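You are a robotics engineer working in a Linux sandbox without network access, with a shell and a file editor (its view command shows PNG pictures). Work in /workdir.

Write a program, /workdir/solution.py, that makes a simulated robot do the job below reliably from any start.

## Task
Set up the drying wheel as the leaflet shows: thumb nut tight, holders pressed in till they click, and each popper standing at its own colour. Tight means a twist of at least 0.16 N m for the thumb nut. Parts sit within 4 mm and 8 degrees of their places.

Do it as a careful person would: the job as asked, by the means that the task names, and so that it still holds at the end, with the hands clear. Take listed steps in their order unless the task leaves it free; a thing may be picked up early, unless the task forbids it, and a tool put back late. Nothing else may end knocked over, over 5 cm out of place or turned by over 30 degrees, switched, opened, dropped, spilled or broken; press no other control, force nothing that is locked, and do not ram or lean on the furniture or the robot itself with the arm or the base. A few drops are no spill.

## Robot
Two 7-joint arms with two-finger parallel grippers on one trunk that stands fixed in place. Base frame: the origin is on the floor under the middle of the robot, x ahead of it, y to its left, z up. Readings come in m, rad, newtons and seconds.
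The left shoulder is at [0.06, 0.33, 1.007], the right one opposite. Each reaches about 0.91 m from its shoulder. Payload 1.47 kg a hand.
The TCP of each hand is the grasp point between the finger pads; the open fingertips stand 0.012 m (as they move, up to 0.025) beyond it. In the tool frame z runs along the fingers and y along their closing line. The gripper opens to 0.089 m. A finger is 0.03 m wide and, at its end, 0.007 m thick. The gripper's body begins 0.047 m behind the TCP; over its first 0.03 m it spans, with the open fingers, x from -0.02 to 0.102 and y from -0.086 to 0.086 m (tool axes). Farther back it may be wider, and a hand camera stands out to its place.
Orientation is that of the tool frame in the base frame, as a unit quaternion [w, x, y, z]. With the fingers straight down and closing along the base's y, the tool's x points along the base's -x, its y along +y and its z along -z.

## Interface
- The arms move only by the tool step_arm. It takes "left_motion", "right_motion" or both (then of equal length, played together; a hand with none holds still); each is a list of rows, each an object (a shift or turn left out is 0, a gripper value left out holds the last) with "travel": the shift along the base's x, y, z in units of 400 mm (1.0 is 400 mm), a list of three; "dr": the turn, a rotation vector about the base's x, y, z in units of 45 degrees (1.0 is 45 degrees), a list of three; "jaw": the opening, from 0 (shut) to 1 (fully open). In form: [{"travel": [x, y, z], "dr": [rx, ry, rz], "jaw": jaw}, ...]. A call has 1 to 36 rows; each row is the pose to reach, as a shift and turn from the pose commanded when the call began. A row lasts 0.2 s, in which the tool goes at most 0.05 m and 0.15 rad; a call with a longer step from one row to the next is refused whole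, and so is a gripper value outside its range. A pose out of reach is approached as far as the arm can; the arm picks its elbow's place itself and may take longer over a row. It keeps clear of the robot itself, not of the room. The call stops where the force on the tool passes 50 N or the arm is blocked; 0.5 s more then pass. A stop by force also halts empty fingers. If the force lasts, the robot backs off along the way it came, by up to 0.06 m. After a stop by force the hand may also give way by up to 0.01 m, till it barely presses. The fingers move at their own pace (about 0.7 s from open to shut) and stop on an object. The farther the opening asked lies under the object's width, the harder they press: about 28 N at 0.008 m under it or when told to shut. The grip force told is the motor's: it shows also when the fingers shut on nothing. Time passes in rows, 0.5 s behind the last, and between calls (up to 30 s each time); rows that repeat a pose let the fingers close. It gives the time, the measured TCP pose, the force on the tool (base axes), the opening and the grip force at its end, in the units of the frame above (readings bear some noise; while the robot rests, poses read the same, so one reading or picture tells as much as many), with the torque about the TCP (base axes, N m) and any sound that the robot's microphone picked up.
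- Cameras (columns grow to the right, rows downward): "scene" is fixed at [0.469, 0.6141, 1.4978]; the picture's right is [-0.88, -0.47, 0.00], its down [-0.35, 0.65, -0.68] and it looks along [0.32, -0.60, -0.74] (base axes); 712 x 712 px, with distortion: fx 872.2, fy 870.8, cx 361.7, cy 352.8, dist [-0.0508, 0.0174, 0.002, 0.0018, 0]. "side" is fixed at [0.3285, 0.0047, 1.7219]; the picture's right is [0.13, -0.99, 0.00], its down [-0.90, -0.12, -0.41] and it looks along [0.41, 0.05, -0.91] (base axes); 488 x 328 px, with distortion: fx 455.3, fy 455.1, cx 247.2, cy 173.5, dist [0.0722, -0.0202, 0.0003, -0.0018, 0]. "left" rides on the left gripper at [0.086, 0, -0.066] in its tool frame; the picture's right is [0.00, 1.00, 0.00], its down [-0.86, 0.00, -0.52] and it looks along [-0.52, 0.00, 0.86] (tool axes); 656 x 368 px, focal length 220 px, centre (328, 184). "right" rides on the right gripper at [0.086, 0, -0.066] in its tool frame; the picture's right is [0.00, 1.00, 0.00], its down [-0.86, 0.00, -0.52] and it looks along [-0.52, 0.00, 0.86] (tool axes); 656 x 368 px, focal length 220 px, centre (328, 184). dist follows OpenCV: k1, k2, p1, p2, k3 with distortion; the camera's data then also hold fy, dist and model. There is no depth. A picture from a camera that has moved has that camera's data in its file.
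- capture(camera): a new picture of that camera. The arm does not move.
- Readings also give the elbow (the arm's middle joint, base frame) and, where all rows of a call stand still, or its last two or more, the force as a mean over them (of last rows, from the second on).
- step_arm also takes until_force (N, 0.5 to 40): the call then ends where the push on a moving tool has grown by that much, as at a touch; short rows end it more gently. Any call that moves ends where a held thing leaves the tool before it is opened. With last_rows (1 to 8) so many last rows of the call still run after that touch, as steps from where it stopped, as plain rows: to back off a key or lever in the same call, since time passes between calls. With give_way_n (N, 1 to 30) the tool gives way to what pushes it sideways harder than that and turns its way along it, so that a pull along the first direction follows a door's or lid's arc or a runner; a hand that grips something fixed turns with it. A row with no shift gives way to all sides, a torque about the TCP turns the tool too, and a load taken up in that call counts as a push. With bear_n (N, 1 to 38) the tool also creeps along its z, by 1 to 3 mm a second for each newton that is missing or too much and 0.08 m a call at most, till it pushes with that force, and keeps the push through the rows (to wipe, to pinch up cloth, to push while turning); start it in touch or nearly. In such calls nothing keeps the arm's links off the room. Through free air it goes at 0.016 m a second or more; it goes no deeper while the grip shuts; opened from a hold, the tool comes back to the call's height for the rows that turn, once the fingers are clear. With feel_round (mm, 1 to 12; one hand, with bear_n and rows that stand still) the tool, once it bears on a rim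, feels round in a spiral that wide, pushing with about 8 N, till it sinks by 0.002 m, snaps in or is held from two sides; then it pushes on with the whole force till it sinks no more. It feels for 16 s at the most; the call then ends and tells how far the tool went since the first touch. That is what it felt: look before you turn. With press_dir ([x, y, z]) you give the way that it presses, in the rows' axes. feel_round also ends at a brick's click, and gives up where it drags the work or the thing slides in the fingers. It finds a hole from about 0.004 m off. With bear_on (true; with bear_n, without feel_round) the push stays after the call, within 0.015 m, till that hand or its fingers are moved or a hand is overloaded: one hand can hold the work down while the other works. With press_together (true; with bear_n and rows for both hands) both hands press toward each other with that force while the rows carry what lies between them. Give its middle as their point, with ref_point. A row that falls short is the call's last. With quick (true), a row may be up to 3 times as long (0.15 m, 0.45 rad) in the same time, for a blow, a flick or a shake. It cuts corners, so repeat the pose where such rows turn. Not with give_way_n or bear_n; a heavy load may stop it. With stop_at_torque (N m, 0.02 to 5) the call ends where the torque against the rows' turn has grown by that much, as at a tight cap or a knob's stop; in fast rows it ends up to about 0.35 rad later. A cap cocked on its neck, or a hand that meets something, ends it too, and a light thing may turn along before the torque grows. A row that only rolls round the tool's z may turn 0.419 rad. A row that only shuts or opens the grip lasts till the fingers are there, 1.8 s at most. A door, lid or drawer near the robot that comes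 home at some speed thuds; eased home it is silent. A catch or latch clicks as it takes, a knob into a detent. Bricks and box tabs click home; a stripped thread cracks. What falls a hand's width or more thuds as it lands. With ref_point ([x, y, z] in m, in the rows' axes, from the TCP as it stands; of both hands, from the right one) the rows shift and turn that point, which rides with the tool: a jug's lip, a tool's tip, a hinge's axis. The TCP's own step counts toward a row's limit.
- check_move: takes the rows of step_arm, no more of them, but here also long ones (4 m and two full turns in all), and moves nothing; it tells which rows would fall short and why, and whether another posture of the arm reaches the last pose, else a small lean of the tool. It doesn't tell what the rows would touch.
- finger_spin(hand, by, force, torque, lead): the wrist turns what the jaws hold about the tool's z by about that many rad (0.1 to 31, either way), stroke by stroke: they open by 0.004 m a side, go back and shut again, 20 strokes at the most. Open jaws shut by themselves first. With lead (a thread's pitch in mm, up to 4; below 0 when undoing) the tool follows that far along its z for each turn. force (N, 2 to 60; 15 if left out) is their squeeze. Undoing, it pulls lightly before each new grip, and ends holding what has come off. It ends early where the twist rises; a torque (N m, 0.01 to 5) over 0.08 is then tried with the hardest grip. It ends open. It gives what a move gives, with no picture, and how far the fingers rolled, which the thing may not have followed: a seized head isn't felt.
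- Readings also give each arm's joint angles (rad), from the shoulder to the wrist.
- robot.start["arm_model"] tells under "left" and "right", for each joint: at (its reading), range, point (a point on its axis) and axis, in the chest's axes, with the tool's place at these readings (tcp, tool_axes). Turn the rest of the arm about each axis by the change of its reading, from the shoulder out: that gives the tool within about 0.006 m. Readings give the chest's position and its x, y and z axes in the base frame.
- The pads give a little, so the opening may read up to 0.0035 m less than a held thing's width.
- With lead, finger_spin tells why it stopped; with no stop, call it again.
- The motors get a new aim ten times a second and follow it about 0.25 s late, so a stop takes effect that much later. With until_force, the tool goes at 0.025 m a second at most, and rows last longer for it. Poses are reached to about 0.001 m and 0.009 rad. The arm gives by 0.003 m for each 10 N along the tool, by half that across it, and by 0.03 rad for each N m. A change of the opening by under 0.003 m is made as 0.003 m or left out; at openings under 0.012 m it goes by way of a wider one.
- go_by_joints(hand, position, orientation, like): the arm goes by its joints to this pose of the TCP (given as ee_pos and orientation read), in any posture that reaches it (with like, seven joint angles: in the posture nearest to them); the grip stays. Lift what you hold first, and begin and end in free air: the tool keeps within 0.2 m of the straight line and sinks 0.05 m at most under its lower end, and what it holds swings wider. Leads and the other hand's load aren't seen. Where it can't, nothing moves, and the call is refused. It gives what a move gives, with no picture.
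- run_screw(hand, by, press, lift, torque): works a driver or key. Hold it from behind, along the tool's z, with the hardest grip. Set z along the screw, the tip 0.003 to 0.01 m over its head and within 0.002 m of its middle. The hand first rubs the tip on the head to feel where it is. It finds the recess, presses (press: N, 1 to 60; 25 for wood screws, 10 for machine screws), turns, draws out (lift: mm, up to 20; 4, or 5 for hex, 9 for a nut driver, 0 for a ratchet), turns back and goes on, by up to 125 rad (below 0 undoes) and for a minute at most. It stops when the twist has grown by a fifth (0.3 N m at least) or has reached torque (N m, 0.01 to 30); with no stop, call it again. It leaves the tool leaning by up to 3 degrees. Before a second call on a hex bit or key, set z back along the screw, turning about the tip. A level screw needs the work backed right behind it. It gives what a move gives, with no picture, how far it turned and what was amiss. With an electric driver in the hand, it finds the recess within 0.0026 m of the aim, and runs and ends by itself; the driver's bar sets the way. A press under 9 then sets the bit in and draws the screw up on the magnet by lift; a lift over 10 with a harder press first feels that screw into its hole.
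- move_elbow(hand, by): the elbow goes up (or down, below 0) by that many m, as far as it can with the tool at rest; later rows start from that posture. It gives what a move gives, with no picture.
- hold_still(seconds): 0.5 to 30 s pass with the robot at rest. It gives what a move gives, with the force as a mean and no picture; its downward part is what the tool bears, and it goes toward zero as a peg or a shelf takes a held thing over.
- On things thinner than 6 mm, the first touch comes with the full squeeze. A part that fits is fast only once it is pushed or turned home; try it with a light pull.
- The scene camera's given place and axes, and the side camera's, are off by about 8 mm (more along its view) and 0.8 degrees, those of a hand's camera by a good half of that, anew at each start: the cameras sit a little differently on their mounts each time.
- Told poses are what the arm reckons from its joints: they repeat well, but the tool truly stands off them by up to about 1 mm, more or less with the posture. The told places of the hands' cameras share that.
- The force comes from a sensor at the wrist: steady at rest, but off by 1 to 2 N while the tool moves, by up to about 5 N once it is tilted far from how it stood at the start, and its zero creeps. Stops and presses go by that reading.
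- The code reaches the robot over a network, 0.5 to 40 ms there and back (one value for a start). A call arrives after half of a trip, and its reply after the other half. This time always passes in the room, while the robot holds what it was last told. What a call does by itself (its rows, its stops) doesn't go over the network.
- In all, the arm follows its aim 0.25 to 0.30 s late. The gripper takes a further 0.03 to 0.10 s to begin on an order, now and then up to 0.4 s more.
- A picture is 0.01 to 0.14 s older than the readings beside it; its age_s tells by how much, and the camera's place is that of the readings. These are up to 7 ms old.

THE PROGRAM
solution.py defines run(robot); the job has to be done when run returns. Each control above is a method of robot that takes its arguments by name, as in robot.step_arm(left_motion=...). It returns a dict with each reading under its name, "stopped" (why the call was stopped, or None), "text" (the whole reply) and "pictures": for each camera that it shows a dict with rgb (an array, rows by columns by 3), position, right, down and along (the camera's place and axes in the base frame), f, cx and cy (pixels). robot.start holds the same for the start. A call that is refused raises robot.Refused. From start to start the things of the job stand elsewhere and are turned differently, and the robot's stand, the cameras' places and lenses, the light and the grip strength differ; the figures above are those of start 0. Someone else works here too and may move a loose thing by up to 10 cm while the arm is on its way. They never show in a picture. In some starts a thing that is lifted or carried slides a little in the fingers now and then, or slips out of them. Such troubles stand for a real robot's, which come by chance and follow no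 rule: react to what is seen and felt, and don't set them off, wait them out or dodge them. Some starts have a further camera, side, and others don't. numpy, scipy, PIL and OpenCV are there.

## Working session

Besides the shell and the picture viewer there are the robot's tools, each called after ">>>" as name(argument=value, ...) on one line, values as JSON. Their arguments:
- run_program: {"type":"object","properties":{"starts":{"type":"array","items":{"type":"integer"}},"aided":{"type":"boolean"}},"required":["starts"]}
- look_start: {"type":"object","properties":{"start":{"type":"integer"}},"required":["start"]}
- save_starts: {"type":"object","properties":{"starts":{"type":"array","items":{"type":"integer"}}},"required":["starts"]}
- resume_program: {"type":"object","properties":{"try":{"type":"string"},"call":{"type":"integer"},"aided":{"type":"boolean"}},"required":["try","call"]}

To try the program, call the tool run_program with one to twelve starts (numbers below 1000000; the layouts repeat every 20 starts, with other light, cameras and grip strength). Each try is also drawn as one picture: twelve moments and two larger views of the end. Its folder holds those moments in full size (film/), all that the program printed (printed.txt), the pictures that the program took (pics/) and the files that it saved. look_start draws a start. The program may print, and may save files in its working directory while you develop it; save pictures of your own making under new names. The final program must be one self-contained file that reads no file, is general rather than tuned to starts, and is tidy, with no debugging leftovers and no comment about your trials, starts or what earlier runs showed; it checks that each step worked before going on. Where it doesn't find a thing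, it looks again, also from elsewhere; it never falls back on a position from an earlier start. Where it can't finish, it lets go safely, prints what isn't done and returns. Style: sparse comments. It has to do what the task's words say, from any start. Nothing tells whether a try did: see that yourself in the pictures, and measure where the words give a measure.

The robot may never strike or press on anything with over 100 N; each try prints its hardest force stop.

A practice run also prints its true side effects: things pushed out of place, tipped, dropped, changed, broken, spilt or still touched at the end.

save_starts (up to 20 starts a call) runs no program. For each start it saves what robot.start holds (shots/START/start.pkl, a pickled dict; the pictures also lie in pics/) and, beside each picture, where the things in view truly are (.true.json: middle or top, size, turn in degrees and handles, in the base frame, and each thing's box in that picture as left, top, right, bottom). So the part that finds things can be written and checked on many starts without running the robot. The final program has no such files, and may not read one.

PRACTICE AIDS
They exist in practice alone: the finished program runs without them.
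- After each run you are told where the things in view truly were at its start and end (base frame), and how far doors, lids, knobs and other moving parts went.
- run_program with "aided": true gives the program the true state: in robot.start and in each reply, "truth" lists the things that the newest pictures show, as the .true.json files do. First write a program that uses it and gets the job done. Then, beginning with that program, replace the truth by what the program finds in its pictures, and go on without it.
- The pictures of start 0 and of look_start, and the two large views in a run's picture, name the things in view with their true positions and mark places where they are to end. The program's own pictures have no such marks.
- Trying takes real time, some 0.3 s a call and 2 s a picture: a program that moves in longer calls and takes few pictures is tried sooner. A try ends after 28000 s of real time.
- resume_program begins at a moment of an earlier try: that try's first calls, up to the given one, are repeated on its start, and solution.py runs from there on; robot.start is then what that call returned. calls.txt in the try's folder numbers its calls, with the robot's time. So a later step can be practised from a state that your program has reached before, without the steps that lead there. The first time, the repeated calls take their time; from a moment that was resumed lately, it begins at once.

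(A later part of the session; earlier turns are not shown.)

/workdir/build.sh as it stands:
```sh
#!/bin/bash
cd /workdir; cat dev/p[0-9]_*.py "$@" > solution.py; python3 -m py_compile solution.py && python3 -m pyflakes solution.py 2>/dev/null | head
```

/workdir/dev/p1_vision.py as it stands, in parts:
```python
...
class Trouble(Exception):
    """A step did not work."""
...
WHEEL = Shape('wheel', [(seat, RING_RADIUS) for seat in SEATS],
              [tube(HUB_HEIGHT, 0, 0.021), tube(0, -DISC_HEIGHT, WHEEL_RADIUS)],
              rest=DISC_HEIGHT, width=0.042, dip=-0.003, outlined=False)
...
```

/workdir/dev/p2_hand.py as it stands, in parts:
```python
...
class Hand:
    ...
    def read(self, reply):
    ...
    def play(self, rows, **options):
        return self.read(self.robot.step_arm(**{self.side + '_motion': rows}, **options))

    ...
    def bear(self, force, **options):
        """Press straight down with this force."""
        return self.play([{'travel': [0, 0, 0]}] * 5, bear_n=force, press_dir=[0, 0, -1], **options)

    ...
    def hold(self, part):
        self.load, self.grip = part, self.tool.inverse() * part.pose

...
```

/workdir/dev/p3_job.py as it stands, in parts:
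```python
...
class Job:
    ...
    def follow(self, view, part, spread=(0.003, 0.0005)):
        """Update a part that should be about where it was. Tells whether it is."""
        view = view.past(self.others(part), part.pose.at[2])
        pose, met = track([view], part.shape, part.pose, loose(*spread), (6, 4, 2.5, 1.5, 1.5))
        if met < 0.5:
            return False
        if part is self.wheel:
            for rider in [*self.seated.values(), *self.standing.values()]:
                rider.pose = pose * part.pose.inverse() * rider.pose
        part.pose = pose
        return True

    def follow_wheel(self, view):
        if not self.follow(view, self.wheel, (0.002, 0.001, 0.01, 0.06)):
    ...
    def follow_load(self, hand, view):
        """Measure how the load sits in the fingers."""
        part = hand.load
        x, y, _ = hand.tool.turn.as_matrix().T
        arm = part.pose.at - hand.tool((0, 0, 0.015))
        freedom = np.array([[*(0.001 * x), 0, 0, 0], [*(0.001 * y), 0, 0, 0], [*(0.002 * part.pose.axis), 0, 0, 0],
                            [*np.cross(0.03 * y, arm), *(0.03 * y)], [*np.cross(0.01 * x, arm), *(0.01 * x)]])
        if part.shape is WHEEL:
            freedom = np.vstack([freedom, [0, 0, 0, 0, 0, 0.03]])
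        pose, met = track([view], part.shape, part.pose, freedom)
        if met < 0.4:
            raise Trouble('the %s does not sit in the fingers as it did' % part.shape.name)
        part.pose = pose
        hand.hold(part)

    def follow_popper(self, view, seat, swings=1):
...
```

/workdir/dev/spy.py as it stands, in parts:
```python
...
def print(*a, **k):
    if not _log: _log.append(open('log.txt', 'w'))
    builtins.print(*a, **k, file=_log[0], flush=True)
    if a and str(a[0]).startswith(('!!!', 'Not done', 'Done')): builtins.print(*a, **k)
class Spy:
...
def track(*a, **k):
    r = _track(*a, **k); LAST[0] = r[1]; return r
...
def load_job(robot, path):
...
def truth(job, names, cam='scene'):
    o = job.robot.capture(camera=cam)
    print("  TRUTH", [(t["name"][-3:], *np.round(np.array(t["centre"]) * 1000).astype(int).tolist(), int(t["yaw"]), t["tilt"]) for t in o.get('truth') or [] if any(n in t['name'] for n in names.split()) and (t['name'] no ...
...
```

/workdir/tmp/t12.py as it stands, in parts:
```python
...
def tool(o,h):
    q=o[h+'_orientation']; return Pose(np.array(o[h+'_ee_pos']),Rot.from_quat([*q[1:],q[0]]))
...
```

```bash
cd /workdir; cat dev/p4_steps.py dev/spy.py dev/exp3.py
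```

```text
    # ---- the leaflet's steps

    def survey(self):
        self.meet_wheel()
        self.take_stock({MOTOR: 1, COLLAR: 1, NUT: 1, HOLDER: 6, POPPER: 6})
        self.motor, = self.spares(MOTOR)
        self.mounted.append(self.motor)
        self.kit = np.vstack([circle(part.pose.at, 0.055, 12) for part in self.parts])[:, :2]
        self.measure_motor(self.busy)
        poppers = self.spares(POPPER)
        unlike = [[np.linalg.norm(hue(ring) - hue(popper.colour)) for popper in poppers] for ring in self.ring_colours]
        self.popper_for = [poppers[k] for k in linear_sum_assignment(unlike)[1]]

    def on_wheel(self, point, yaw=0.0):
        return standing(self.wheel.pose, point, yaw)

    def mount_wheel(self):
        place = self.motor.pose.shifted(DISC_HEIGHT * UP)
        hand, _ = self.take(self.wheel, place)
        self.hover(hand, lambda: place, SHAFT_HEIGHT + 0.008, lambda view: None)
        if not -0.0025 < self.lower(hand, place, 6, give_way_n=2) < 0.004:
            raise Trouble('the wheel does not go down over the shaft and pin')
        self.leave(hand)
        if not self.follow(hand.look(), self.wheel, (0.003, 0.003, 0.02, 0.05)):
            raise Trouble('the wheel is not on the motor')
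        self.mounted.append(self.wheel)

    def mount_collar(self):
        collar, = self.spares(COLLAR)
        point = (HUB_HEIGHT + COLLAR.length) * UP
        hand, yaw = self.take(collar, self.on_wheel(point))
        self.hover(hand, lambda: self.on_wheel(point, yaw), 0.023, self.follow_wheel)
        if abs(self.lower(hand, self.on_wheel(point), 4, give_way_n=2)) > 0.004:
            raise Trouble('the collar does not go down over the shaft')
        self.leave(hand)
        if not self.follow(hand.look(), collar, (0.002, 0.002)):
            raise Trouble('the collar is not on the hub')
        self.mounted.append(collar)

    def tighten_nut(self):
        nut, = self.spares(NUT)
        point = (SHAFT_HEIGHT - DISC_HEIGHT + NUT.length) * UP
        hand = min(self.hands, key=lambda hand: apart(hand.shoulder, self.wheel.pose.at))
        hand, yaw = self.take(nut, self.on_wheel(point), [hand])
        self.hover(hand, lambda: self.on_wheel(point, yaw), 0.006, self.follow_wheel)
        self.lower(hand, self.on_wheel(point), 4, 0.005)
        self.leave(hand)
        self.mounted.append(nut)
        self.follow(hand.look(), nut)
        tool = upright(nut.pose.at, hand.bearing(nut.pose.at)) * grip_on(NUT, 0)
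        hand.go(tool.shifted(0.024 * UP), exact=True)
        hand.go(tool, exact=True)
        for _ in range(5):
            reply = hand.read(self.robot.finger_spin(hand=hand.side, by=31, force=15, torque=0.25, lead=THREAD_PITCH_MM))
            if 'rose to the torque' in reply['text']:
                break
        hand.go(hand.tool.shifted(0.03 * UP))
        self.follow(hand.look(), nut, (0.002, 0.005))
        hand.jaws(0.05)

    def seat_holder(self, seat):
        point = SEATS[seat] + HOLDER_BODY * UP
        holder = min(self.spares(HOLDER), key=lambda part: self.plan(part, self.on_wheel(point))[0])
        hand, yaw = self.take(holder, self.on_wheel(point))
        self.hover(hand, lambda: self.on_wheel(point, yaw), 0.013, self.follow_wheel)
        self.lower(hand, self.on_wheel(point), 3, near=0.01)
        clicked = hand.press(44, lambda force: True)
        self.leave(hand)
        self.mounted.append(holder)
        self.seated[seat] = holder
        view = hand.look()
        self.follow_wheel(view)
        holder.pose = self.on_wheel(point)
        self.follow(view, holder, (0.002, 0.003))
        print('   CLICK', clicked, (holder.pose.at - self.on_wheel(point).at) * 1000)
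        holder.pose = self.on_wheel(point)

    def stand_popper(self, seat):
        popper, holder = self.popper_for[seat], self.seated[seat]

        def place(yaw=0.0):
            return upright(holder.pose.at + (POPPER.length - PEG_DEPTH) * UP, yaw)

        def follow_base(view):
            self.follow_wheel(view)
            self.follow(view, holder, (0.001, 0.0003))

        hand, yaw = self.take(popper, place())
        self.hover(hand, lambda: place(yaw), 0.025, follow_base, 0.012)
        self.lower(hand, place(), 2.5, 0.005)
        view = hand.look()
        self.follow_wheel(view)
        off, across = self.follow_popper(view, seat), level(yaw)
        hand.nudge(0.0007 * UP - (0 if off is None else 0.8 * (off @ across) * across))
        self.leave(hand)
        self.mounted.append(popper)
        self.standing[seat] = popper
        view = hand.look()
        self.follow_wheel(view)
        self.follow_popper(view, seat, 7)

    def far_first(self):
        return sorted(range(6), key=lambda seat: -self.wheel.pose(SEATS[seat])[0])


def hue(colour):
    return np.log(colour / colour.sum())

# dev only: logs calls, replays them offline
import pickle, re, sys
np.set_printoptions(precision=4, suppress=True, linewidth=200)
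import builtins
_log = []
def print(*a, **k):
    if not _log: _log.append(open('log.txt', 'w'))
    builtins.print(*a, **k, file=_log[0], flush=True)
    if a and str(a[0]).startswith(('!!!', 'Not done', 'Done')): builtins.print(*a, **k)
class Spy:
    def __init__(s, robot):
        s.r = robot; s.start = robot.start; s.Refused = robot.Refused; s.n = 0; s.truth = robot.start.get('truth')
        s.f = open('spy.pkl', 'wb'); pickle.dump(('start', {}, robot.start), s.f); s.last = None
    def __getattr__(s, name):
        def call(**kw):
            o = getattr(s.r, name)(**kw); s.n += 1
            pickle.dump((name, kw, o), s.f); s.f.flush()
            if o.get('truth'): s.truth = o['truth']
            if name == 'capture': return o
            h = kw.get('hand') or ('left' if 'left_motion' in kw else 'right')
            opts = {k: v for k, v in kw.items() if 'motion' not in k and k != 'press_dir'}
            extra = [l[:200] for l in o['text'].split('\n') if not l.startswith(('t:', 'left_', 'right_', 'chest', 'right joints allow', 'left joints allow')) and l != o['stopped']]
            if set(opts) - {'until_force'} or extra or o['stopped']:
                print('  #%d' % s.n, h[0], o['t'], opts, o[h + '_ee_pos'], 'F', o[h + '_contact_force'], 'M', o[h + '_moment'], 'gap', o[h + '_finger_gap'], re.sub(r'stopped in row (\d+).*as much as was asked.*', r'TOUCH \1', o['stopped'] or '')[:200], extra or '')
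            return o
        return call
def mm(v): return np.round(np.array(v) * 1000, 1).tolist()
def deg(v): return np.round(np.degrees(v), 1).tolist()
def wrapm(cls, name, after):
    f = getattr(cls, name)
    def g(self, *a, **k):
        pre = after(self, a, None, True)
        r = f(self, *a, **k); after(self, a, (r, pre), False); return r
    setattr(cls, name, g)
def _follow(job, a, r, pre):
    if pre: return a[1].pose
    p = a[1].pose; print('  #%d follow' % job.robot.n, a[1].shape.name, r[0], 'met %.2f' % LAST[0], mm(p.at), 'd', mm(p.at - r[1].at), 'yaw', deg(p.yaw), 'tilt', deg(p.tilt))
def _load(job, a, r, pre):
    h = a[0]
    if pre: return h.grip
    t = min(job.robot.truth or [], key=lambda t: np.linalg.norm(np.array(t['centre']) - h.load.pose.at), default=None)
    mid = h.load.pose((0, 0, (h.load.shape.crown + (0.006 if h.load.shape is POPPER else 0) - h.load.shape.length) / 2))
    print('  #%d load' % job.robot.n, h.load.shape.name, 'met %.2f' % LAST[0], 'd(tool)', mm(h.grip.at - r[1].at), 'rot', deg((h.grip.turn * r[1].turn.inv()).as_rotvec()), 'gap', h.gap, t and ('ERR', mm(mid - t['centre']), t['tilt']))
def _plan(job, a, r, pre):
    if not pre and sys._getframe(2).f_code.co_name == 'take': print('PLAN', a[0].shape.name, mm(a[0].pose.at), '->', mm(a[1].at), 'cost %.2f' % r[0][0], r[0][1].side, deg(r[0][2:]))
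def _stock(job, a, r, pre):
    if not pre: print('STOCK mat', mm(job.mat), [(p.shape.name[:6], np.round(p.pose.at * 1000).astype(int).tolist()) for p in job.parts])
def _cal(job, a, r, pre):
    if not pre: print('CAL', a[0].side, mm(a[0].mount.at), deg(a[0].mount.turn.as_rotvec()), 'wheel', mm(job.wheel.pose.at), deg(job.wheel.pose.yaw), 'white', a[0].white)
def _lower(job, a, r, pre):
    if not pre: print('  lower ->', mm(r[0]))
def _pop(job, a, r, pre):
    if not pre: print('  #%d lean' % job.robot.n, a[1], None if r[0] is None else mm(r[0][:2]))
LAST = [0]
_track = track
def track(*a, **k):
    r = _track(*a, **k); LAST[0] = r[1]; return r
for n, f in (('follow', _follow), ('follow_load', _load), ('plan', _plan), ('take_stock', _stock), ('calibrate', _cal), ('lower', _lower), ('follow_popper', _pop)):
    if hasattr(Job, n): wrapm(Job, n, f)
def save_job(job, name):
    P = lambda p: (p.at, p.turn.as_quat())
    ix = job.parts.index
    st = dict(mat=job.mat, parts=[(p.shape.name, P(p.pose), p.colour) for p in job.parts], rings=job.ring_colours, kit=job.kit,
              mounted=[ix(p) for p in job.mounted], seated={k: ix(p) for k, p in job.seated.items()}, standing={k: ix(p) for k, p in job.standing.items()},
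              busy=job.hands.index(job.busy), pf=[ix(p) if p in job.parts else None for p in job.popper_for], hands=[(P(h.mount), h.white, h.calibrated) for h in job.hands], done=job.done)
    pickle.dump(st, open(name + '.job', 'wb')); print('SAVED', name, 'call', job.robot.n)
def load_job(robot, path):
    st = pickle.load(open(path, 'rb')); Q = lambda p: Pose(p[0], Rot.from_quat(p[1]))
    job = Job(robot); S = {s.name: s for s in (MOTOR, WHEEL, COLLAR, NUT, HOLDER, POPPER)}
    job.mat, job.ring_colours, job.kit, job.done = st['mat'], st['rings'], st['kit'], st['done']
    job.parts = [Part(S[n], Q(p), c) for n, p, c in st['parts']]
    job.mounted = [job.parts[i] for i in st['mounted']]
    job.seated = {k: job.parts[i] for k, i in st['seated'].items()}; job.standing = {k: job.parts[i] for k, i in st['standing'].items()}
    job.wheel, job.motor = [next(p for p in job.parts if p.shape is s) for s in (WHEEL, MOTOR)]
    job.busy = job.hands[st['busy']]
    job.popper_for = [None if i is None else job.parts[i] for i in st.get('pf', [])]
    for h, (m, w, c) in zip(job.hands, st['hands']): h.mount, h.white, h.calibrated = Q(m), w, c
    return job
def truth(job, names, cam='scene'):
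    o = job.robot.capture(camera=cam)
    print("  TRUTH", [(t["name"][-3:], *np.round(np.array(t["centre"]) * 1000).astype(int).tolist(), int(t["yaw"]), t["tilt"]) for t in o.get('truth') or [] if any(n in t['name'] for n in names.split()) and (t['name'] not in ('popper', 'lure holder') or t['centre'][1] < 0.12)])
VERBOSE = True
import traceback
def run(robot):
    try: run2(robot)
    except SystemExit: pass
def run2(robot):
    job = Job(Spy(robot))
    def step(name, *a):
        print('===', name, *a, 'call', job.robot.n)
        try:
            getattr(job, name)(*a); return True
        except (Trouble, robot.Refused, KeyError) as e:
            print('!!! TROUBLE', name, a, repr(e))
            if isinstance(e, KeyError): return False
            h = job.busy
            for cam in ('scene', h.side): truth(job, 'wheel collar nut holder popper', cam)
            if h.load and h.gap < 0.003:
                lost = h.load; h.load = None
                save_job(job, 'lost%d' % job.robot.n)
                if lost.shape in (HOLDER, POPPER):
                    job.parts.remove(lost); return False
            print('ABORT'); raise SystemExit
    step('survey'); save_job(job, 'a')
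    step('mount_wheel'); step('mount_collar'); save_job(job, 'b'); step('tighten_nut'); save_job(job, 'c')
    for k in job.far_first():
        if job.spares(HOLDER): step('seat_holder', k)
    save_job(job, 'd')
    for k in job.far_first(): step('stand_popper', k)
    save_job(job, 'e')
    v = job.look_down(job.busy, job.wheel.pose.at, 0.26); job.follow_wheel(v)
    for k in job.standing: job.follow_popper(v, k, 7)
    truth(job, 'wheel collar nut holder popper', job.busy.side)
    job.park(job.busy)
```

```bash
cd /workdir; python3 - <<'E'
s=open('dev/p3_job.py').read()
old=s[s.index("        pose, met = track([view], part.shape, part.pose, freedom)\n        if met < 0.4:"):s.index("        part.pose = pose\n        hand.hold(part)\n\n    def follow_popper")]
new='''        pose, met = track([view], part.shape, part.pose, freedom)
        if part.shape is not WHEEL and np.linalg.norm(pose.axis - part.pose.axis) < np.radians(2):
            pose, met = track([view], part.shape, part.pose, freedom[:3])
        if met < 0.4:
            raise Trouble('the %s does not sit in the fingers as it did' % part.shape.name)
'''
s=s.replace(old,new)
open('dev/p3_job.py','w').write(s)
E
./build.sh dev/spy.py dev/exp3.py; ls runs | tail -20
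```

```text
010_start0
011_start0
012_start0
013_start0
014_start0
015_start0
016_start0
017_start1
017_start2
017_start3
017_start4
018_start4
019_start0
019_start2
019_start3
019_start5
019_start6
019_start7
019_start8
019_start9
```

>>> run_program(starts=[2,3,5,6,7,8,9,11], aided=true)

```text
start 2: the program ran to its end; ended at 712 s after 442 calls; force stops 0; side effects: none; picture: runs/020_start2/film.png
truly, at the start (base frame, m): turner motor middle [0.676, 0.025, 0.801], turned -90.0 degrees; drying wheel middle [0.756, -0.155, 0.761], turned -150.0 degrees; clamp collar middle [0.596, -0.11, 0.753], turned -90.0 degrees; popper middle [0.741, 0.215, 0.806], turned 60.0 degrees; popper middle [0.811, 0.27, 0.806], turned 85.0 degrees; popper middle [0.741, 0.16, 0.806], turned 110.0 degrees; popper middle [0.811, 0.16, 0.806], turned 60.0 degrees; popper middle [0.811, 0.215, 0.806], turned 85.0 degrees; popper middle [0.741, 0.27, 0.806], turned 110.0 degrees; thumb nut middle [0.596, -0.185, 0.757], turned -90.0 degrees; lure holder middle [0.656, 0.27, 0.768], turned -90.0 degrees; lure holder middle [0.656, 0.215, 0.768], turned -90.0 degrees; lure holder middle [0.656, 0.16, 0.768], turned -90.0 degrees; lure holder middle [0.586, 0.27, 0.768], turned -90.0 degrees; lure holder middle [0.586, 0.215, 0.768], turned -90.0 degrees; lure holder middle [0.586, 0.16, 0.768], turned -90.0 degrees
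truly, at the end (base frame, m): turner motor middle [0.676, 0.025, 0.801], turned -90.0 degrees; drying wheel middle [0.676, 0.025, 0.823], turned -90.0 degrees; clamp collar middle [0.676, 0.025, 0.839], turned -117.0 degrees; popper middle [0.679, -0.043, 0.879], turned -20.0 degrees; popper middle [0.735, -0.009, 0.879], turned 106.0 degrees; popper middle [0.735, 0.056, 0.879], turned 154.0 degrees; popper middle [0.679, 0.087, 0.879], turned 20.0 degrees; popper middle [0.62, 0.058, 0.879], turned 72.0 degrees; popper middle [0.622, -0.01, 0.879], turned 64.0 degrees; thumb nut middle [0.676, 0.025, 0.851], turned -66.0 degrees; lure holder middle [0.62, 0.057, 0.826], turned -48.0 degrees; lure holder middle [0.676, -0.04, 0.826], turned -74.0 degrees; lure holder middle [0.676, 0.09, 0.826], turned -84.0 degrees; lure holder middle [0.62, -0.008, 0.826], turned -54.0 degrees; lure holder middle [0.732, 0.057, 0.826], turned -75.0 degrees; lure holder middle [0.732, -0.008, 0.826], turned -120.0 degrees

start 3: the program ran to its end; ended at 82 s after 58 calls; force stops 0; side effects: dw wheel is still touched; picture: runs/020_start3/film.png
truly, at the start (base frame, m): turner motor middle [0.676, 0.025, 0.801], turned -90.0 degrees; drying wheel middle [0.756, -0.155, 0.761], turned -150.0 degrees; clamp collar middle [0.596, -0.11, 0.753], turned -90.0 degrees; popper middle [0.741, 0.215, 0.806], turned 60.0 degrees; popper middle [0.811, 0.27, 0.806], turned 85.0 degrees; popper middle [0.741, 0.16, 0.806], turned 110.0 degrees; popper middle [0.811, 0.16, 0.806], turned 60.0 degrees; popper middle [0.811, 0.215, 0.806], turned 85.0 degrees; popper middle [0.741, 0.27, 0.806], turned 110.0 degrees; thumb nut middle [0.596, -0.185, 0.757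], turned -90.0 degrees; lure holder middle [0.656, 0.27, 0.768], turned -90.0 degrees; lure holder middle [0.656, 0.215, 0.768], turned -90.0 degrees; lure holder middle [0.656, 0.16, 0.768], turned -90.0 degrees; lure holder middle [0.586, 0.27, 0.768], turned -90.0 degrees; lure holder middle [0.586, 0.215, 0.768], turned -90.0 degrees; lure holder middle [0.586, 0.16, 0.768], turned -90.0 degrees
truly, at the end (base frame, m): turner motor middle [0.676, 0.025, 0.801], turned -90.0 degrees; drying wheel middle [0.677, 0.024, 0.851], turned -90.0 degrees; clamp collar middle [0.596, -0.11, 0.753], turned -90.0 degrees; popper middle [0.741, 0.215, 0.806], turned 60.0 degrees; popper middle [0.811, 0.27, 0.806], turned 85.0 degrees; popper middle [0.741, 0.16, 0.806], turned 110.0 degrees; popper middle [0.811, 0.16, 0.806], turned 60.0 degrees; popper middle [0.811, 0.215, 0.806], turned 85.0 degrees; popper middle [0.741, 0.27, 0.806], turned 110.0 degrees; thumb nut middle [0.596, -0.185, 0.757], turned -90.0 degrees; lure holder middle [0.656, 0.27, 0.768], turned -90.0 degrees; lure holder middle [0.656, 0.215, 0.768], turned -90.0 degrees; lure holder middle [0.656, 0.16, 0.768], turned -90.0 degrees; lure holder middle [0.586, 0.27, 0.768], turned -90.0 degrees; lure holder middle [0.586, 0.215, 0.768], turned -90.0 degrees; lure holder middle [0.586, 0.16, 0.768], turned -90.0 degrees
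!!! TROUBLE mount_wheel () Trouble('the wheel does not go down over the shaft and pin')

start 5: the program ran to its end; ended at 81 s after 59 calls; force stops 0; side effects: dw wheel is still touched; picture: runs/020_start5/film.png
truly, at the start (base frame, m): turner motor middle [0.676, 0.025, 0.801], turned -90.0 degrees; drying wheel middle [0.756, -0.155, 0.761], turned -150.0 degrees; clamp collar middle [0.596, -0.11, 0.753], turned -90.0 degrees; popper middle [0.741, 0.215, 0.806], turned 60.0 degrees; popper middle [0.811, 0.27, 0.806], turned 85.0 degrees; popper middle [0.741, 0.16, 0.806], turned 110.0 degrees; popper middle [0.811, 0.16, 0.806], turned 60.0 degrees; popper middle [0.811, 0.215, 0.806], turned 85.0 degrees; popper middle [0.741, 0.27, 0.806], turned 110.0 degrees; thumb nut middle [0.596, -0.185, 0.757], turned -90.0 degrees; lure holder middle [0.656, 0.27, 0.768], turned -90.0 degrees; lure holder middle [0.656, 0.215, 0.768], turned -90.0 degrees; lure holder middle [0.656, 0.16, 0.768], turned -90.0 degrees; lure holder middle [0.586, 0.27, 0.768], turned -90.0 degrees; lure holder middle [0.586, 0.215, 0.768], turned -90.0 degrees; lure holder middle [0.586, 0.16, 0.768], turned -90.0 degrees
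truly, at the end (base frame, m): turner motor middle [0.676, 0.025, 0.801], turned -90.0 degrees; drying wheel middle [0.677, 0.026, 0.851], turned -91.0 degrees; clamp collar middle [0.596, -0.11, 0.753], turned -90.0 degrees; popper middle [0.741, 0.215, 0.806], turned 60.0 degrees; popper middle [0.811, 0.27, 0.806], turned 85.0 degrees; popper middle [0.741, 0.16, 0.806], turned 110.0 degrees; popper middle [0.811, 0.16, 0.806], turned 60.0 degrees; popper middle [0.811, 0.215, 0.806], turned 85.0 degrees; popper middle [0.741, 0.27, 0.806], turned 110.0 degrees; thumb nut middle [0.596, -0.185, 0.757], turned -90.0 degrees; lure holder middle [0.656, 0.27, 0.768], turned -90.0 degrees; lure holder middle [0.656, 0.215, 0.768], turned -90.0 degrees; lure holder middle [0.656, 0.16, 0.768], turned -90.0 degrees; lure holder middle [0.586, 0.27, 0.768], turned -90.0 degrees; lure holder middle [0.586, 0.215, 0.768], turned -90.0 degrees; lure holder middle [0.586, 0.16, 0.768], turned -90.0 degrees
!!! TROUBLE mount_wheel () Trouble('the wheel does not go down over the shaft and pin')

start 6: the program ran to its end; ended at 708 s after 435 calls; force stops 0; side effects: none; picture: runs/020_start6/film.png
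truly, at the start (base frame, m): turner motor middle [0.676, 0.025, 0.801], turned -90.0 degrees; drying wheel middle [0.756, -0.155, 0.761], turned -150.0 degrees; clamp collar middle [0.596, -0.11, 0.753], turned -90.0 degrees; popper middle [0.741, 0.215, 0.806], turned 60.0 degrees; popper middle [0.811, 0.27, 0.806], turned 85.0 degrees; popper middle [0.741, 0.16, 0.806], turned 110.0 degrees; popper middle [0.811, 0.16, 0.806], turned 60.0 degrees; popper middle [0.811, 0.215, 0.806], turned 85.0 degrees; popper middle [0.741, 0.27, 0.806], turned 110.0 degrees; thumb nut middle [0.596, -0.185, 0.757], turned -90.0 degrees; lure holder middle [0.656, 0.27, 0.768], turned -90.0 degrees; lure holder middle [0.656, 0.215, 0.768], turned -90.0 degrees; lure holder middle [0.656, 0.16, 0.768], turned -90.0 degrees; lure holder middle [0.586, 0.27, 0.768], turned -90.0 degrees; lure holder middle [0.586, 0.215, 0.768], turned -90.0 degrees; lure holder middle [0.586, 0.16, 0.768], turned -90.0 degrees
truly, at the end (base frame, m): turner motor middle [0.676, 0.025, 0.801], turned -90.0 degrees; drying wheel middle [0.676, 0.025, 0.823], turned -91.0 degrees; clamp collar middle [0.676, 0.025, 0.839], turned 41.0 degrees; popper middle [0.675, -0.04, 0.879], turned 98.0 degrees; popper middle [0.732, -0.009, 0.879], turned 72.0 degrees; popper middle [0.736, 0.055, 0.879], turned 151.0 degrees; popper middle [0.678, 0.09, 0.879], turned 21.0 degrees; popper middle [0.62, 0.059, 0.879], turned 68.0 degrees; popper middle [0.622, -0.008, 0.879], turned 74.0 degrees; thumb nut middle [0.676, 0.025, 0.851], turned -65.0 degrees; lure holder middle [0.621, 0.059, 0.826], turned -50.0 degrees; lure holder middle [0.675, -0.04, 0.826], turned -85.0 degrees; lure holder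 middle [0.677, 0.09, 0.826], turned -85.0 degrees; lure holder middle [0.619, -0.006, 0.826], turned -55.0 degrees; lure holder middle [0.733, 0.057, 0.827], turned -72.0 degrees; lure holder middle [0.732, -0.008, 0.826], turned -139.0 degrees

start 7: the program ran to its end; ended at 697 s after 437 calls; force stops 0; side effects: none; picture: runs/020_start7/film.png
truly, at the start (base frame, m): turner motor middle [0.676, 0.025, 0.801], turned -90.0 degrees; drying wheel middle [0.756, -0.155, 0.761], turned -150.0 degrees; clamp collar middle [0.596, -0.11, 0.753], turned -90.0 degrees; popper middle [0.741, 0.215, 0.806], turned 60.0 degrees; popper middle [0.811, 0.27, 0.806], turned 85.0 degrees; popper middle [0.741, 0.16, 0.806], turned 110.0 degrees; popper middle [0.811, 0.16, 0.806], turned 60.0 degrees; popper middle [0.811, 0.215, 0.806], turned 85.0 degrees; popper middle [0.741, 0.27, 0.806], turned 110.0 degrees; thumb nut middle [0.596, -0.185, 0.757], turned -90.0 degrees; lure holder middle [0.656, 0.27, 0.768], turned -90.0 degrees; lure holder middle [0.656, 0.215, 0.768], turned -90.0 degrees; lure holder middle [0.656, 0.16, 0.768], turned -90.0 degrees; lure holder middle [0.586, 0.27, 0.768], turned -90.0 degrees; lure holder middle [0.586, 0.215, 0.768], turned -90.0 degrees; lure holder middle [0.586, 0.16, 0.768], turned -90.0 degrees
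truly, at the end (base frame, m): turner motor middle [0.676, 0.025, 0.801], turned -90.0 degrees; drying wheel middle [0.676, 0.025, 0.823], turned -93.0 degrees; clamp collar middle [0.676, 0.025, 0.839], turned -118.0 degrees; popper middle [0.673, -0.041, 0.879], turned 99.0 degrees; popper middle [0.734, -0.012, 0.879], turned 102.0 degrees; popper middle [0.738, 0.054, 0.879], turned 152.0 degrees; popper middle [0.679, 0.089, 0.879], turned 22.0 degrees; popper middle [0.621, 0.059, 0.879], turned 68.0 degrees; popper middle [0.62, -0.007, 0.879], turned 64.0 degrees; thumb nut middle [0.676, 0.025, 0.851], turned -67.0 degrees; lure holder middle [0.621, 0.06, 0.826], turned -49.0 degrees; lure holder middle [0.673, -0.04, 0.826], turned -86.0 degrees; lure holder middle [0.679, 0.09, 0.826], turned -84.0 degrees; lure holder middle [0.618, -0.005, 0.826], turned -54.0 degrees; lure holder middle [0.731, -0.011, 0.826], turned -115.0 degrees; lure holder middle [0.734, 0.054, 0.826], turned -75.0 degrees

start 8: the program ran to its end; ended at 83 s after 59 calls; force stops 0; side effects: dw wheel is still touched; picture: runs/020_start8/film.png
truly, at the start (base frame, m): turner motor middle [0.676, 0.025, 0.801], turned -90.0 degrees; drying wheel middle [0.756, -0.155, 0.761], turned -150.0 degrees; clamp collar middle [0.596, -0.11, 0.753], turned -90.0 degrees; popper middle [0.741, 0.215, 0.806], turned 60.0 degrees; popper middle [0.811, 0.27, 0.806], turned 85.0 degrees; popper middle [0.741, 0.16, 0.806], turned 110.0 degrees; popper middle [0.811, 0.16, 0.806], turned 60.0 degrees; popper middle [0.811, 0.215, 0.806], turned 85.0 degrees; popper middle [0.741, 0.27, 0.806], turned 110.0 degrees; thumb nut middle [0.596, -0.185, 0.757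], turned -90.0 degrees; lure holder middle [0.656, 0.27, 0.768], turned -90.0 degrees; lure holder middle [0.656, 0.215, 0.768], turned -90.0 degrees; lure holder middle [0.656, 0.16, 0.768], turned -90.0 degrees; lure holder middle [0.586, 0.27, 0.768], turned -90.0 degrees; lure holder middle [0.586, 0.215, 0.768], turned -90.0 degrees; lure holder middle [0.586, 0.16, 0.768], turned -90.0 degrees
truly, at the end (base frame, m): turner motor middle [0.676, 0.025, 0.801], turned -90.0 degrees; drying wheel middle [0.677, 0.026, 0.851], turned -90.0 degrees; clamp collar middle [0.596, -0.11, 0.753], turned -90.0 degrees; popper middle [0.741, 0.215, 0.806], turned 60.0 degrees; popper middle [0.811, 0.27, 0.806], turned 85.0 degrees; popper middle [0.741, 0.16, 0.806], turned 110.0 degrees; popper middle [0.811, 0.16, 0.806], turned 60.0 degrees; popper middle [0.811, 0.215, 0.806], turned 85.0 degrees; popper middle [0.741, 0.27, 0.806], turned 110.0 degrees; thumb nut middle [0.596, -0.185, 0.757], turned -90.0 degrees; lure holder middle [0.656, 0.27, 0.768], turned -90.0 degrees; lure holder middle [0.656, 0.215, 0.768], turned -90.0 degrees; lure holder middle [0.656, 0.16, 0.768], turned -90.0 degrees; lure holder middle [0.586, 0.27, 0.768], turned -90.0 degrees; lure holder middle [0.586, 0.215, 0.768], turned -90.0 degrees; lure holder middle [0.586, 0.16, 0.768], turned -90.0 degrees
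!!! TROUBLE mount_wheel () Trouble('the wheel does not go down over the shaft and pin')

start 9: the program ran to its end; ended at 82 s after 59 calls; force stops 0; side effects: dw wheel is still touched; picture: runs/020_start9/film.png
truly, at the start (base frame, m): turner motor middle [0.676, 0.025, 0.801], turned -90.0 degrees; drying wheel middle [0.756, -0.155, 0.761], turned -150.0 degrees; clamp collar middle [0.596, -0.11, 0.753], turned -90.0 degrees; popper middle [0.741, 0.215, 0.806], turned 60.0 degrees; popper middle [0.811, 0.27, 0.806], turned 85.0 degrees; popper middle [0.741, 0.16, 0.806], turned 110.0 degrees; popper middle [0.811, 0.16, 0.806], turned 60.0 degrees; popper middle [0.811, 0.215, 0.806], turned 85.0 degrees; popper middle [0.741, 0.27, 0.806], turned 110.0 degrees; thumb nut middle [0.596, -0.185, 0.757], turned -90.0 degrees; lure holder middle [0.656, 0.27, 0.768], turned -90.0 degrees; lure holder middle [0.656, 0.215, 0.768], turned -90.0 degrees; lure holder middle [0.656, 0.16, 0.768], turned -90.0 degrees; lure holder middle [0.586, 0.27, 0.768], turned -90.0 degrees; lure holder middle [0.586, 0.215, 0.768], turned -90.0 degrees; lure holder middle [0.586, 0.16, 0.768], turned -90.0 degrees
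truly, at the end (base frame, m): turner motor middle [0.676, 0.025, 0.801], turned -90.0 degrees; drying wheel middle [0.677, 0.025, 0.851], turned -91.0 degrees; clamp collar middle [0.596, -0.11, 0.753], turned -90.0 degrees; popper middle [0.741, 0.215, 0.806], turned 60.0 degrees; popper middle [0.811, 0.27, 0.806], turned 85.0 degrees; popper middle [0.741, 0.16, 0.806], turned 110.0 degrees; popper middle [0.811, 0.16, 0.806], turned 60.0 degrees; popper middle [0.811, 0.215, 0.806], turned 85.0 degrees; popper middle [0.741, 0.27, 0.806], turned 110.0 degrees; thumb nut middle [0.596, -0.185, 0.757], turned -90.0 degrees; lure holder middle [0.656, 0.27, 0.768], turned -90.0 degrees; lure holder middle [0.656, 0.215, 0.768], turned -90.0 degrees; lure holder middle [0.656, 0.16, 0.768], turned -90.0 degrees; lure holder middle [0.586, 0.27, 0.768], turned -90.0 degrees; lure holder middle [0.586, 0.215, 0.768], turned -90.0 degrees; lure holder middle [0.586, 0.16, 0.768], turned -90.0 degrees
!!! TROUBLE mount_wheel () Trouble('the wheel does not go down over the shaft and pin')

start 11: the program ran to its end; ended at 83 s after 59 calls; force stops 0; side effects: dw wheel is still touched; picture: runs/020_start11/film.png
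truly, at the start (base frame, m): turner motor middle [0.676, 0.025, 0.801], turned -90.0 degrees; drying wheel middle [0.756, -0.155, 0.761], turned -150.0 degrees; clamp collar middle [0.596, -0.11, 0.753], turned -90.0 degrees; popper middle [0.741, 0.215, 0.806], turned 60.0 degrees; popper middle [0.811, 0.27, 0.806], turned 85.0 degrees; popper middle [0.741, 0.16, 0.806], turned 110.0 degrees; popper middle [0.811, 0.16, 0.806], turned 60.0 degrees; popper middle [0.811, 0.215, 0.806], turned 85.0 degrees; popper middle [0.741, 0.27, 0.806], turned 110.0 degrees; thumb nut middle [0.596, -0.185, 0.757], turned -90.0 degrees; lure holder middle [0.656, 0.27, 0.768], turned -90.0 degrees; lure holder middle [0.656, 0.215, 0.768], turned -90.0 degrees; lure holder middle [0.656, 0.16, 0.768], turned -90.0 degrees; lure holder middle [0.586, 0.27, 0.768], turned -90.0 degrees; lure holder middle [0.586, 0.215, 0.768], turned -90.0 degrees; lure holder middle [0.586, 0.16, 0.768], turned -90.0 degrees
truly, at the end (base frame, m): turner motor middle [0.676, 0.025, 0.801], turned -90.0 degrees; drying wheel middle [0.677, 0.025, 0.851], turned -90.0 degrees; clamp collar middle [0.596, -0.11, 0.753], turned -90.0 degrees; popper middle [0.741, 0.215, 0.806], turned 60.0 degrees; popper middle [0.811, 0.27, 0.806], turned 85.0 degrees; popper middle [0.741, 0.16, 0.806], turned 110.0 degrees; popper middle [0.811, 0.16, 0.806], turned 60.0 degrees; popper middle [0.811, 0.215, 0.806], turned 85.0 degrees; popper middle [0.741, 0.27, 0.806], turned 110.0 degrees; thumb nut middle [0.596, -0.185, 0.757], turned -90.0 degrees; lure holder middle [0.656, 0.27, 0.768], turned -90.0 degrees; lure holder middle [0.656, 0.215, 0.768], turned -90.0 degrees; lure holder middle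 [0.656, 0.16, 0.768], turned -90.0 degrees; lure holder middle [0.586, 0.27, 0.768], turned -90.0 degrees; lure holder middle [0.586, 0.215, 0.768], turned -90.0 degrees; lure holder middle [0.586, 0.16, 0.768], turned -90.0 degrees
!!! TROUBLE mount_wheel () Trouble('the wheel does not go down over the shaft and pin')
```

```bash
cd /workdir; for s in 3 5 8 2 6; do echo "--- $s"; sed -n '/=== mount_wheel/,/=== mount_collar/p' runs/020_start$s/log.txt | grep -v TRUTH | cut -c1-330; done
```

```text
--- 3
=== mount_wheel call 40
PLAN wheel [755.8, -153.9, 756.2] -> [676.1, 25.5, 818.5] cost 1.70 right [12.0, -25.8, 34.5]
  #43 follow wheel True met 1.00 [755.5, -154.1, 756.5] d [-0.3, -0.2, 0.3] yaw 120.1 tilt 0.0
  #47 follow wheel True met 1.00 [755.8, -153.9, 756.9] d [0.3, 0.2, 0.4] yaw 120.1 tilt 0.0
  #53 load wheel met 1.00 d(tool) [0.2, -0.2, -0.2] rot [0.0, -0.1, -0.1] gap 0.0416 ('ERR', [-1.0, 1.4, 0.1], 0)
  #55 r 80.2 {'until_force': 6, 'give_way_n': 2} [0.6725, 0.023, 0.8762] F [-0.2, -0.2, 0.2] M [0.04, 0.03, 0.0] gap 0.0416 TOUCH 17 
  #56 r 81.6 {'until_force': 6, 'give_way_n': 2} [0.6725, 0.023, 0.8762] F [-0.4, -0.4, 0.7] M [0.05, 0.01, 0.0] gap 0.0416 TOUCH 5 
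  lower -> 28.8
!!! TROUBLE mount_wheel () Trouble('the wheel does not go down over the shaft and pin')
ABORT
--- 5
=== mount_wheel call 40
PLAN wheel [756.8, -154.8, 756.8] -> [676.9, 25.0, 818.0] cost 1.68 right [12.0, -25.9, 32.8]
  #43 follow wheel True met 1.00 [756.6, -154.5, 757.2] d [-0.2, 0.2, 0.5] yaw 120.2 tilt 0.0
  #47 follow wheel True met 1.00 [756.6, -154.7, 757.2] d [0.0, -0.2, 0.0] yaw 120.2 tilt 0.0
  #53 load wheel met 1.00 d(tool) [-0.0, 0.4, 0.3] rot [-0.0, -0.0, 0.1] gap 0.0414 ('ERR', [0.4, 0.4, 0.3], 0)
  #56 r 79.1 {'until_force': 6, 'give_way_n': 2} [0.6736, 0.0243, 0.8764] F [-0.1, -0.2, 0.7] M [0.03, 0.05, 0.01] gap 0.0414 TOUCH 17 
  #57 r 80.5 {'until_force': 6, 'give_way_n': 2} [0.6736, 0.0243, 0.8764] F [0.1, -0.2, 1.0] M [0.03, 0.06, 0.02] gap 0.0414 TOUCH 5 
  lower -> 29.0
!!! TROUBLE mount_wheel () Trouble('the wheel does not go down over the shaft and pin')
ABORT
--- 8
=== mount_wheel call 40
PLAN wheel [755.7, -154.6, 757.2] -> [675.7, 25.1, 817.9] cost 1.67 right [12.0, -25.8, 33.7]
  #43 follow wheel True met 1.00 [755.6, -154.7, 757.3] d [-0.0, -0.1, 0.0] yaw 120.4 tilt 0.0
  #47 follow wheel True met 1.00 [755.9, -154.7, 757.6] d [0.3, 0.1, 0.3] yaw 120.4 tilt 0.0
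  #53 load wheel met 1.00 d(tool) [-0.7, 0.0, 0.4] rot [-0.0, 0.1, 0.1] gap 0.042 ('ERR', [-0.2, 0.1, 0.5], 0)
  #56 r 81.1 {'until_force': 6, 'give_way_n': 2} [0.673, 0.0233, 0.8768] F [0.1, -0.3, 0.4] M [0.07, 0.01, 0.02] gap 0.042 TOUCH 17 
  #57 r 82.6 {'until_force': 6, 'give_way_n': 2} [0.6729, 0.0233, 0.8768] F [0.4, -0.3, 1.2] M [0.05, 0.07, 0.02] gap 0.042 TOUCH 5 
  lower -> 29.4
!!! TROUBLE mount_wheel () Trouble('the wheel does not go down over the shaft and pin')
ABORT
--- 2
=== mount_wheel call 40
PLAN wheel [755.6, -154.3, 756.9] -> [675.7, 25.3, 817.9] cost 1.69 right [12.0, -25.8, 33.8]
  #43 follow wheel True met 1.00 [755.6, -154.4, 757.5] d [0.1, -0.1, 0.7] yaw 120.0 tilt 0.0
  #47 follow wheel True met 0.99 [755.5, -154.2, 757.6] d [-0.1, 0.3, 0.1] yaw 120.0 tilt 0.0
  #53 load wheel met 1.00 d(tool) [0.6, -0.4, -0.0] rot [-0.1, 0.0, 0.0] gap 0.042 ('ERR', [-0.2, 1.0, 0.5], 0)
  #56 r 83.5 {'until_force': 6, 'give_way_n': 2} [0.6729, 0.0236, 0.849] F [-0.3, 0.3, 0.6] M [-0.07, -0.04, -0.01] gap 0.042 TOUCH 34 
  lower -> 2.0
  #59 follow wheel True met 0.97 [675.9, 25.6, 819.5] d [-0.2, -0.6, -0.3] yaw 179.8 tilt 0.2
=== mount_collar call 59
--- 6
=== mount_wheel call 40
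PLAN wheel [755.8, -155.0, 757.9] -> [676.1, 24.8, 818.4] cost 1.67 right [12.0, -25.9, 33.6]
  #43 follow wheel True met 1.00 [756.0, -154.9, 757.9] d [0.1, 0.1, -0.1] yaw 120.0 tilt 0.0
  #47 follow wheel True met 1.00 [756.0, -154.7, 758.0] d [0.0, 0.2, 0.2] yaw 120.0 tilt 0.0
  #53 load wheel met 1.00 d(tool) [-0.6, 0.4, 3.3] rot [-0.8, -0.2, 1.8] gap 0.0416 ('ERR', [0.3, 0.4, 0.9], 0)
  #56 r 81.9 {'until_force': 6, 'give_way_n': 2} [0.673, 0.0231, 0.8518] F [-0.2, 0.3, 0.9] M [-0.11, 0.03, -0.01] gap 0.0416 TOUCH 34 
  lower -> 1.6
  #59 follow wheel True met 1.00 [676.3, 25.2, 819.9] d [-0.2, -0.1, -0.0] yaw 179.4 tilt 0.1
=== mount_collar call 59
```

```bash
cd /workdir; cat > dev/exp4.py <<'E'
def run(robot):
    robot.start = {**pickle.load(open('/workdir/shots/3/start.pkl','rb')), **robot.hold_still(seconds=0.5)}
    job = load_job(Spy(robot), '/workdir/runs/020_start3/a.job')
    h = job.hands[0]
    print('!!!', h.tool.at)
    r = h.bear(8, feel_round=3)
    print('!!!', r['text'][:1500])
    truth(job, 'wheel')
    r = h.play([{'travel': [0, 0, 0]}] * 2)
    print('!!!', h.tool.at, h.force)
E
./build.sh dev/spy.py dev/exp4.py; ls shots; sed -n 54,58p runs/020_start3/calls.txt | cut -c1-200
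```

```text
0
1
10
11
12
13
14
15
16
17
18
19
2
3
4
5
6
7
8
9
54 76.4 s step_arm
55 80.2 s step_arm
56 81.6 s step_arm
57 81.6 s capture
58 81.7 s capture
```

>>> resume_program(try="020_start3", call=56, aided=true)

```text
start 3: the program ran to its end; ended at 89 s after 4 calls; force stops 0; side effects: dw wheel is still touched; picture: runs/021_start3/film.png
truly, at the start (base frame, m): turner motor middle [0.676, 0.025, 0.801], turned -90.0 degrees; drying wheel middle [0.756, -0.155, 0.761], turned -150.0 degrees; clamp collar middle [0.596, -0.11, 0.753], turned -90.0 degrees; popper middle [0.741, 0.215, 0.806], turned 60.0 degrees; popper middle [0.811, 0.27, 0.806], turned 85.0 degrees; popper middle [0.741, 0.16, 0.806], turned 110.0 degrees; popper middle [0.811, 0.16, 0.806], turned 60.0 degrees; popper middle [0.811, 0.215, 0.806], turned 85.0 degrees; popper middle [0.741, 0.27, 0.806], turned 110.0 degrees; thumb nut middle [0.596, -0.185, 0.757], turned -90.0 degrees; lure holder middle [0.656, 0.27, 0.768], turned -90.0 degrees; lure holder middle [0.656, 0.215, 0.768], turned -90.0 degrees; lure holder middle [0.656, 0.16, 0.768], turned -90.0 degrees; lure holder middle [0.586, 0.27, 0.768], turned -90.0 degrees; lure holder middle [0.586, 0.215, 0.768], turned -90.0 degrees; lure holder middle [0.586, 0.16, 0.768], turned -90.0 degrees
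truly, at the end (base frame, m): turner motor middle [0.676, 0.025, 0.801], turned -90.0 degrees; drying wheel middle [0.677, 0.025, 0.823], turned -90.0 degrees; clamp collar middle [0.596, -0.11, 0.753], turned -90.0 degrees; popper middle [0.741, 0.215, 0.806], turned 60.0 degrees; popper middle [0.811, 0.27, 0.806], turned 85.0 degrees; popper middle [0.741, 0.16, 0.806], turned 110.0 degrees; popper middle [0.811, 0.16, 0.806], turned 60.0 degrees; popper middle [0.811, 0.215, 0.806], turned 85.0 degrees; popper middle [0.741, 0.27, 0.806], turned 110.0 degrees; thumb nut middle [0.596, -0.185, 0.757], turned -90.0 degrees; lure holder middle [0.656, 0.27, 0.768], turned -90.0 degrees; lure holder middle [0.656, 0.215, 0.768], turned -90.0 degrees; lure holder middle [0.656, 0.16, 0.768], turned -90.0 degrees; lure holder middle [0.586, 0.27, 0.768], turned -90.0 degrees; lure holder middle [0.586, 0.215, 0.768], turned -90.0 degrees; lure holder middle [0.586, 0.16, 0.768], turned -90.0 degrees
!!! [0.6725 0.0228 0.8763]
!!! t: 88.2
left_ee_pos: [0.5377, 0.4777, 1.0368]
left_orientation: [0.002, 1.0, 0.0, 0.0]
left_contact_force: [1.1, -0.3, 0.1]
left_mean force: [0.67, -0.04, 0.29]
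left_moment: [0.04, 0.16, 0.0]
left_finger_gap: 0.0888
left_finger_force: 0.1
left_joint angles: [-0.271, 0.072, -0.031, 1.754, 0.005, 1.316, -0.304]
left_elbow: [0.13, 0.3509, 1.2951]
right_ee_pos: [0.6722, 0.0228, 0.8479]
right_orientation: [-0.031, 0.949, 0.295, 0.107]
right_contact_force: [0.0, -0.5, -0.1]
right_mean force: [-1.38, -0.83, 2.58]
right_moment: [0.11, 0.06, 0.01]
right_finger_gap: 0.0416
right_finger_force: 27.8
right_joint angles: [0.244, 0.822, 0.401, 1.311, -0.363, 0.852, 0.103]
right_elbow: [0.2949, -0.25, 1.1707]
right joints allow a turn about the tool's z of: [3.491, -3.316]
the right tool went since the first touch: [-0.0004, 0.0, -0.0284]
chest position: [0.0001, -0.0002, 1.0069]
chest axes: [[1.0, 0.0, 0.0], [0.0, 1.0, 0.0], [0.0, 0.0, 1.0]]
stopped in row 5 (right hand): it sank and bears again, or is held from two sides; the commanded pose is now the measured one
!!! [0.6722 0.0228 0.8479] [ 0.6 -0.5 -0.4]
```

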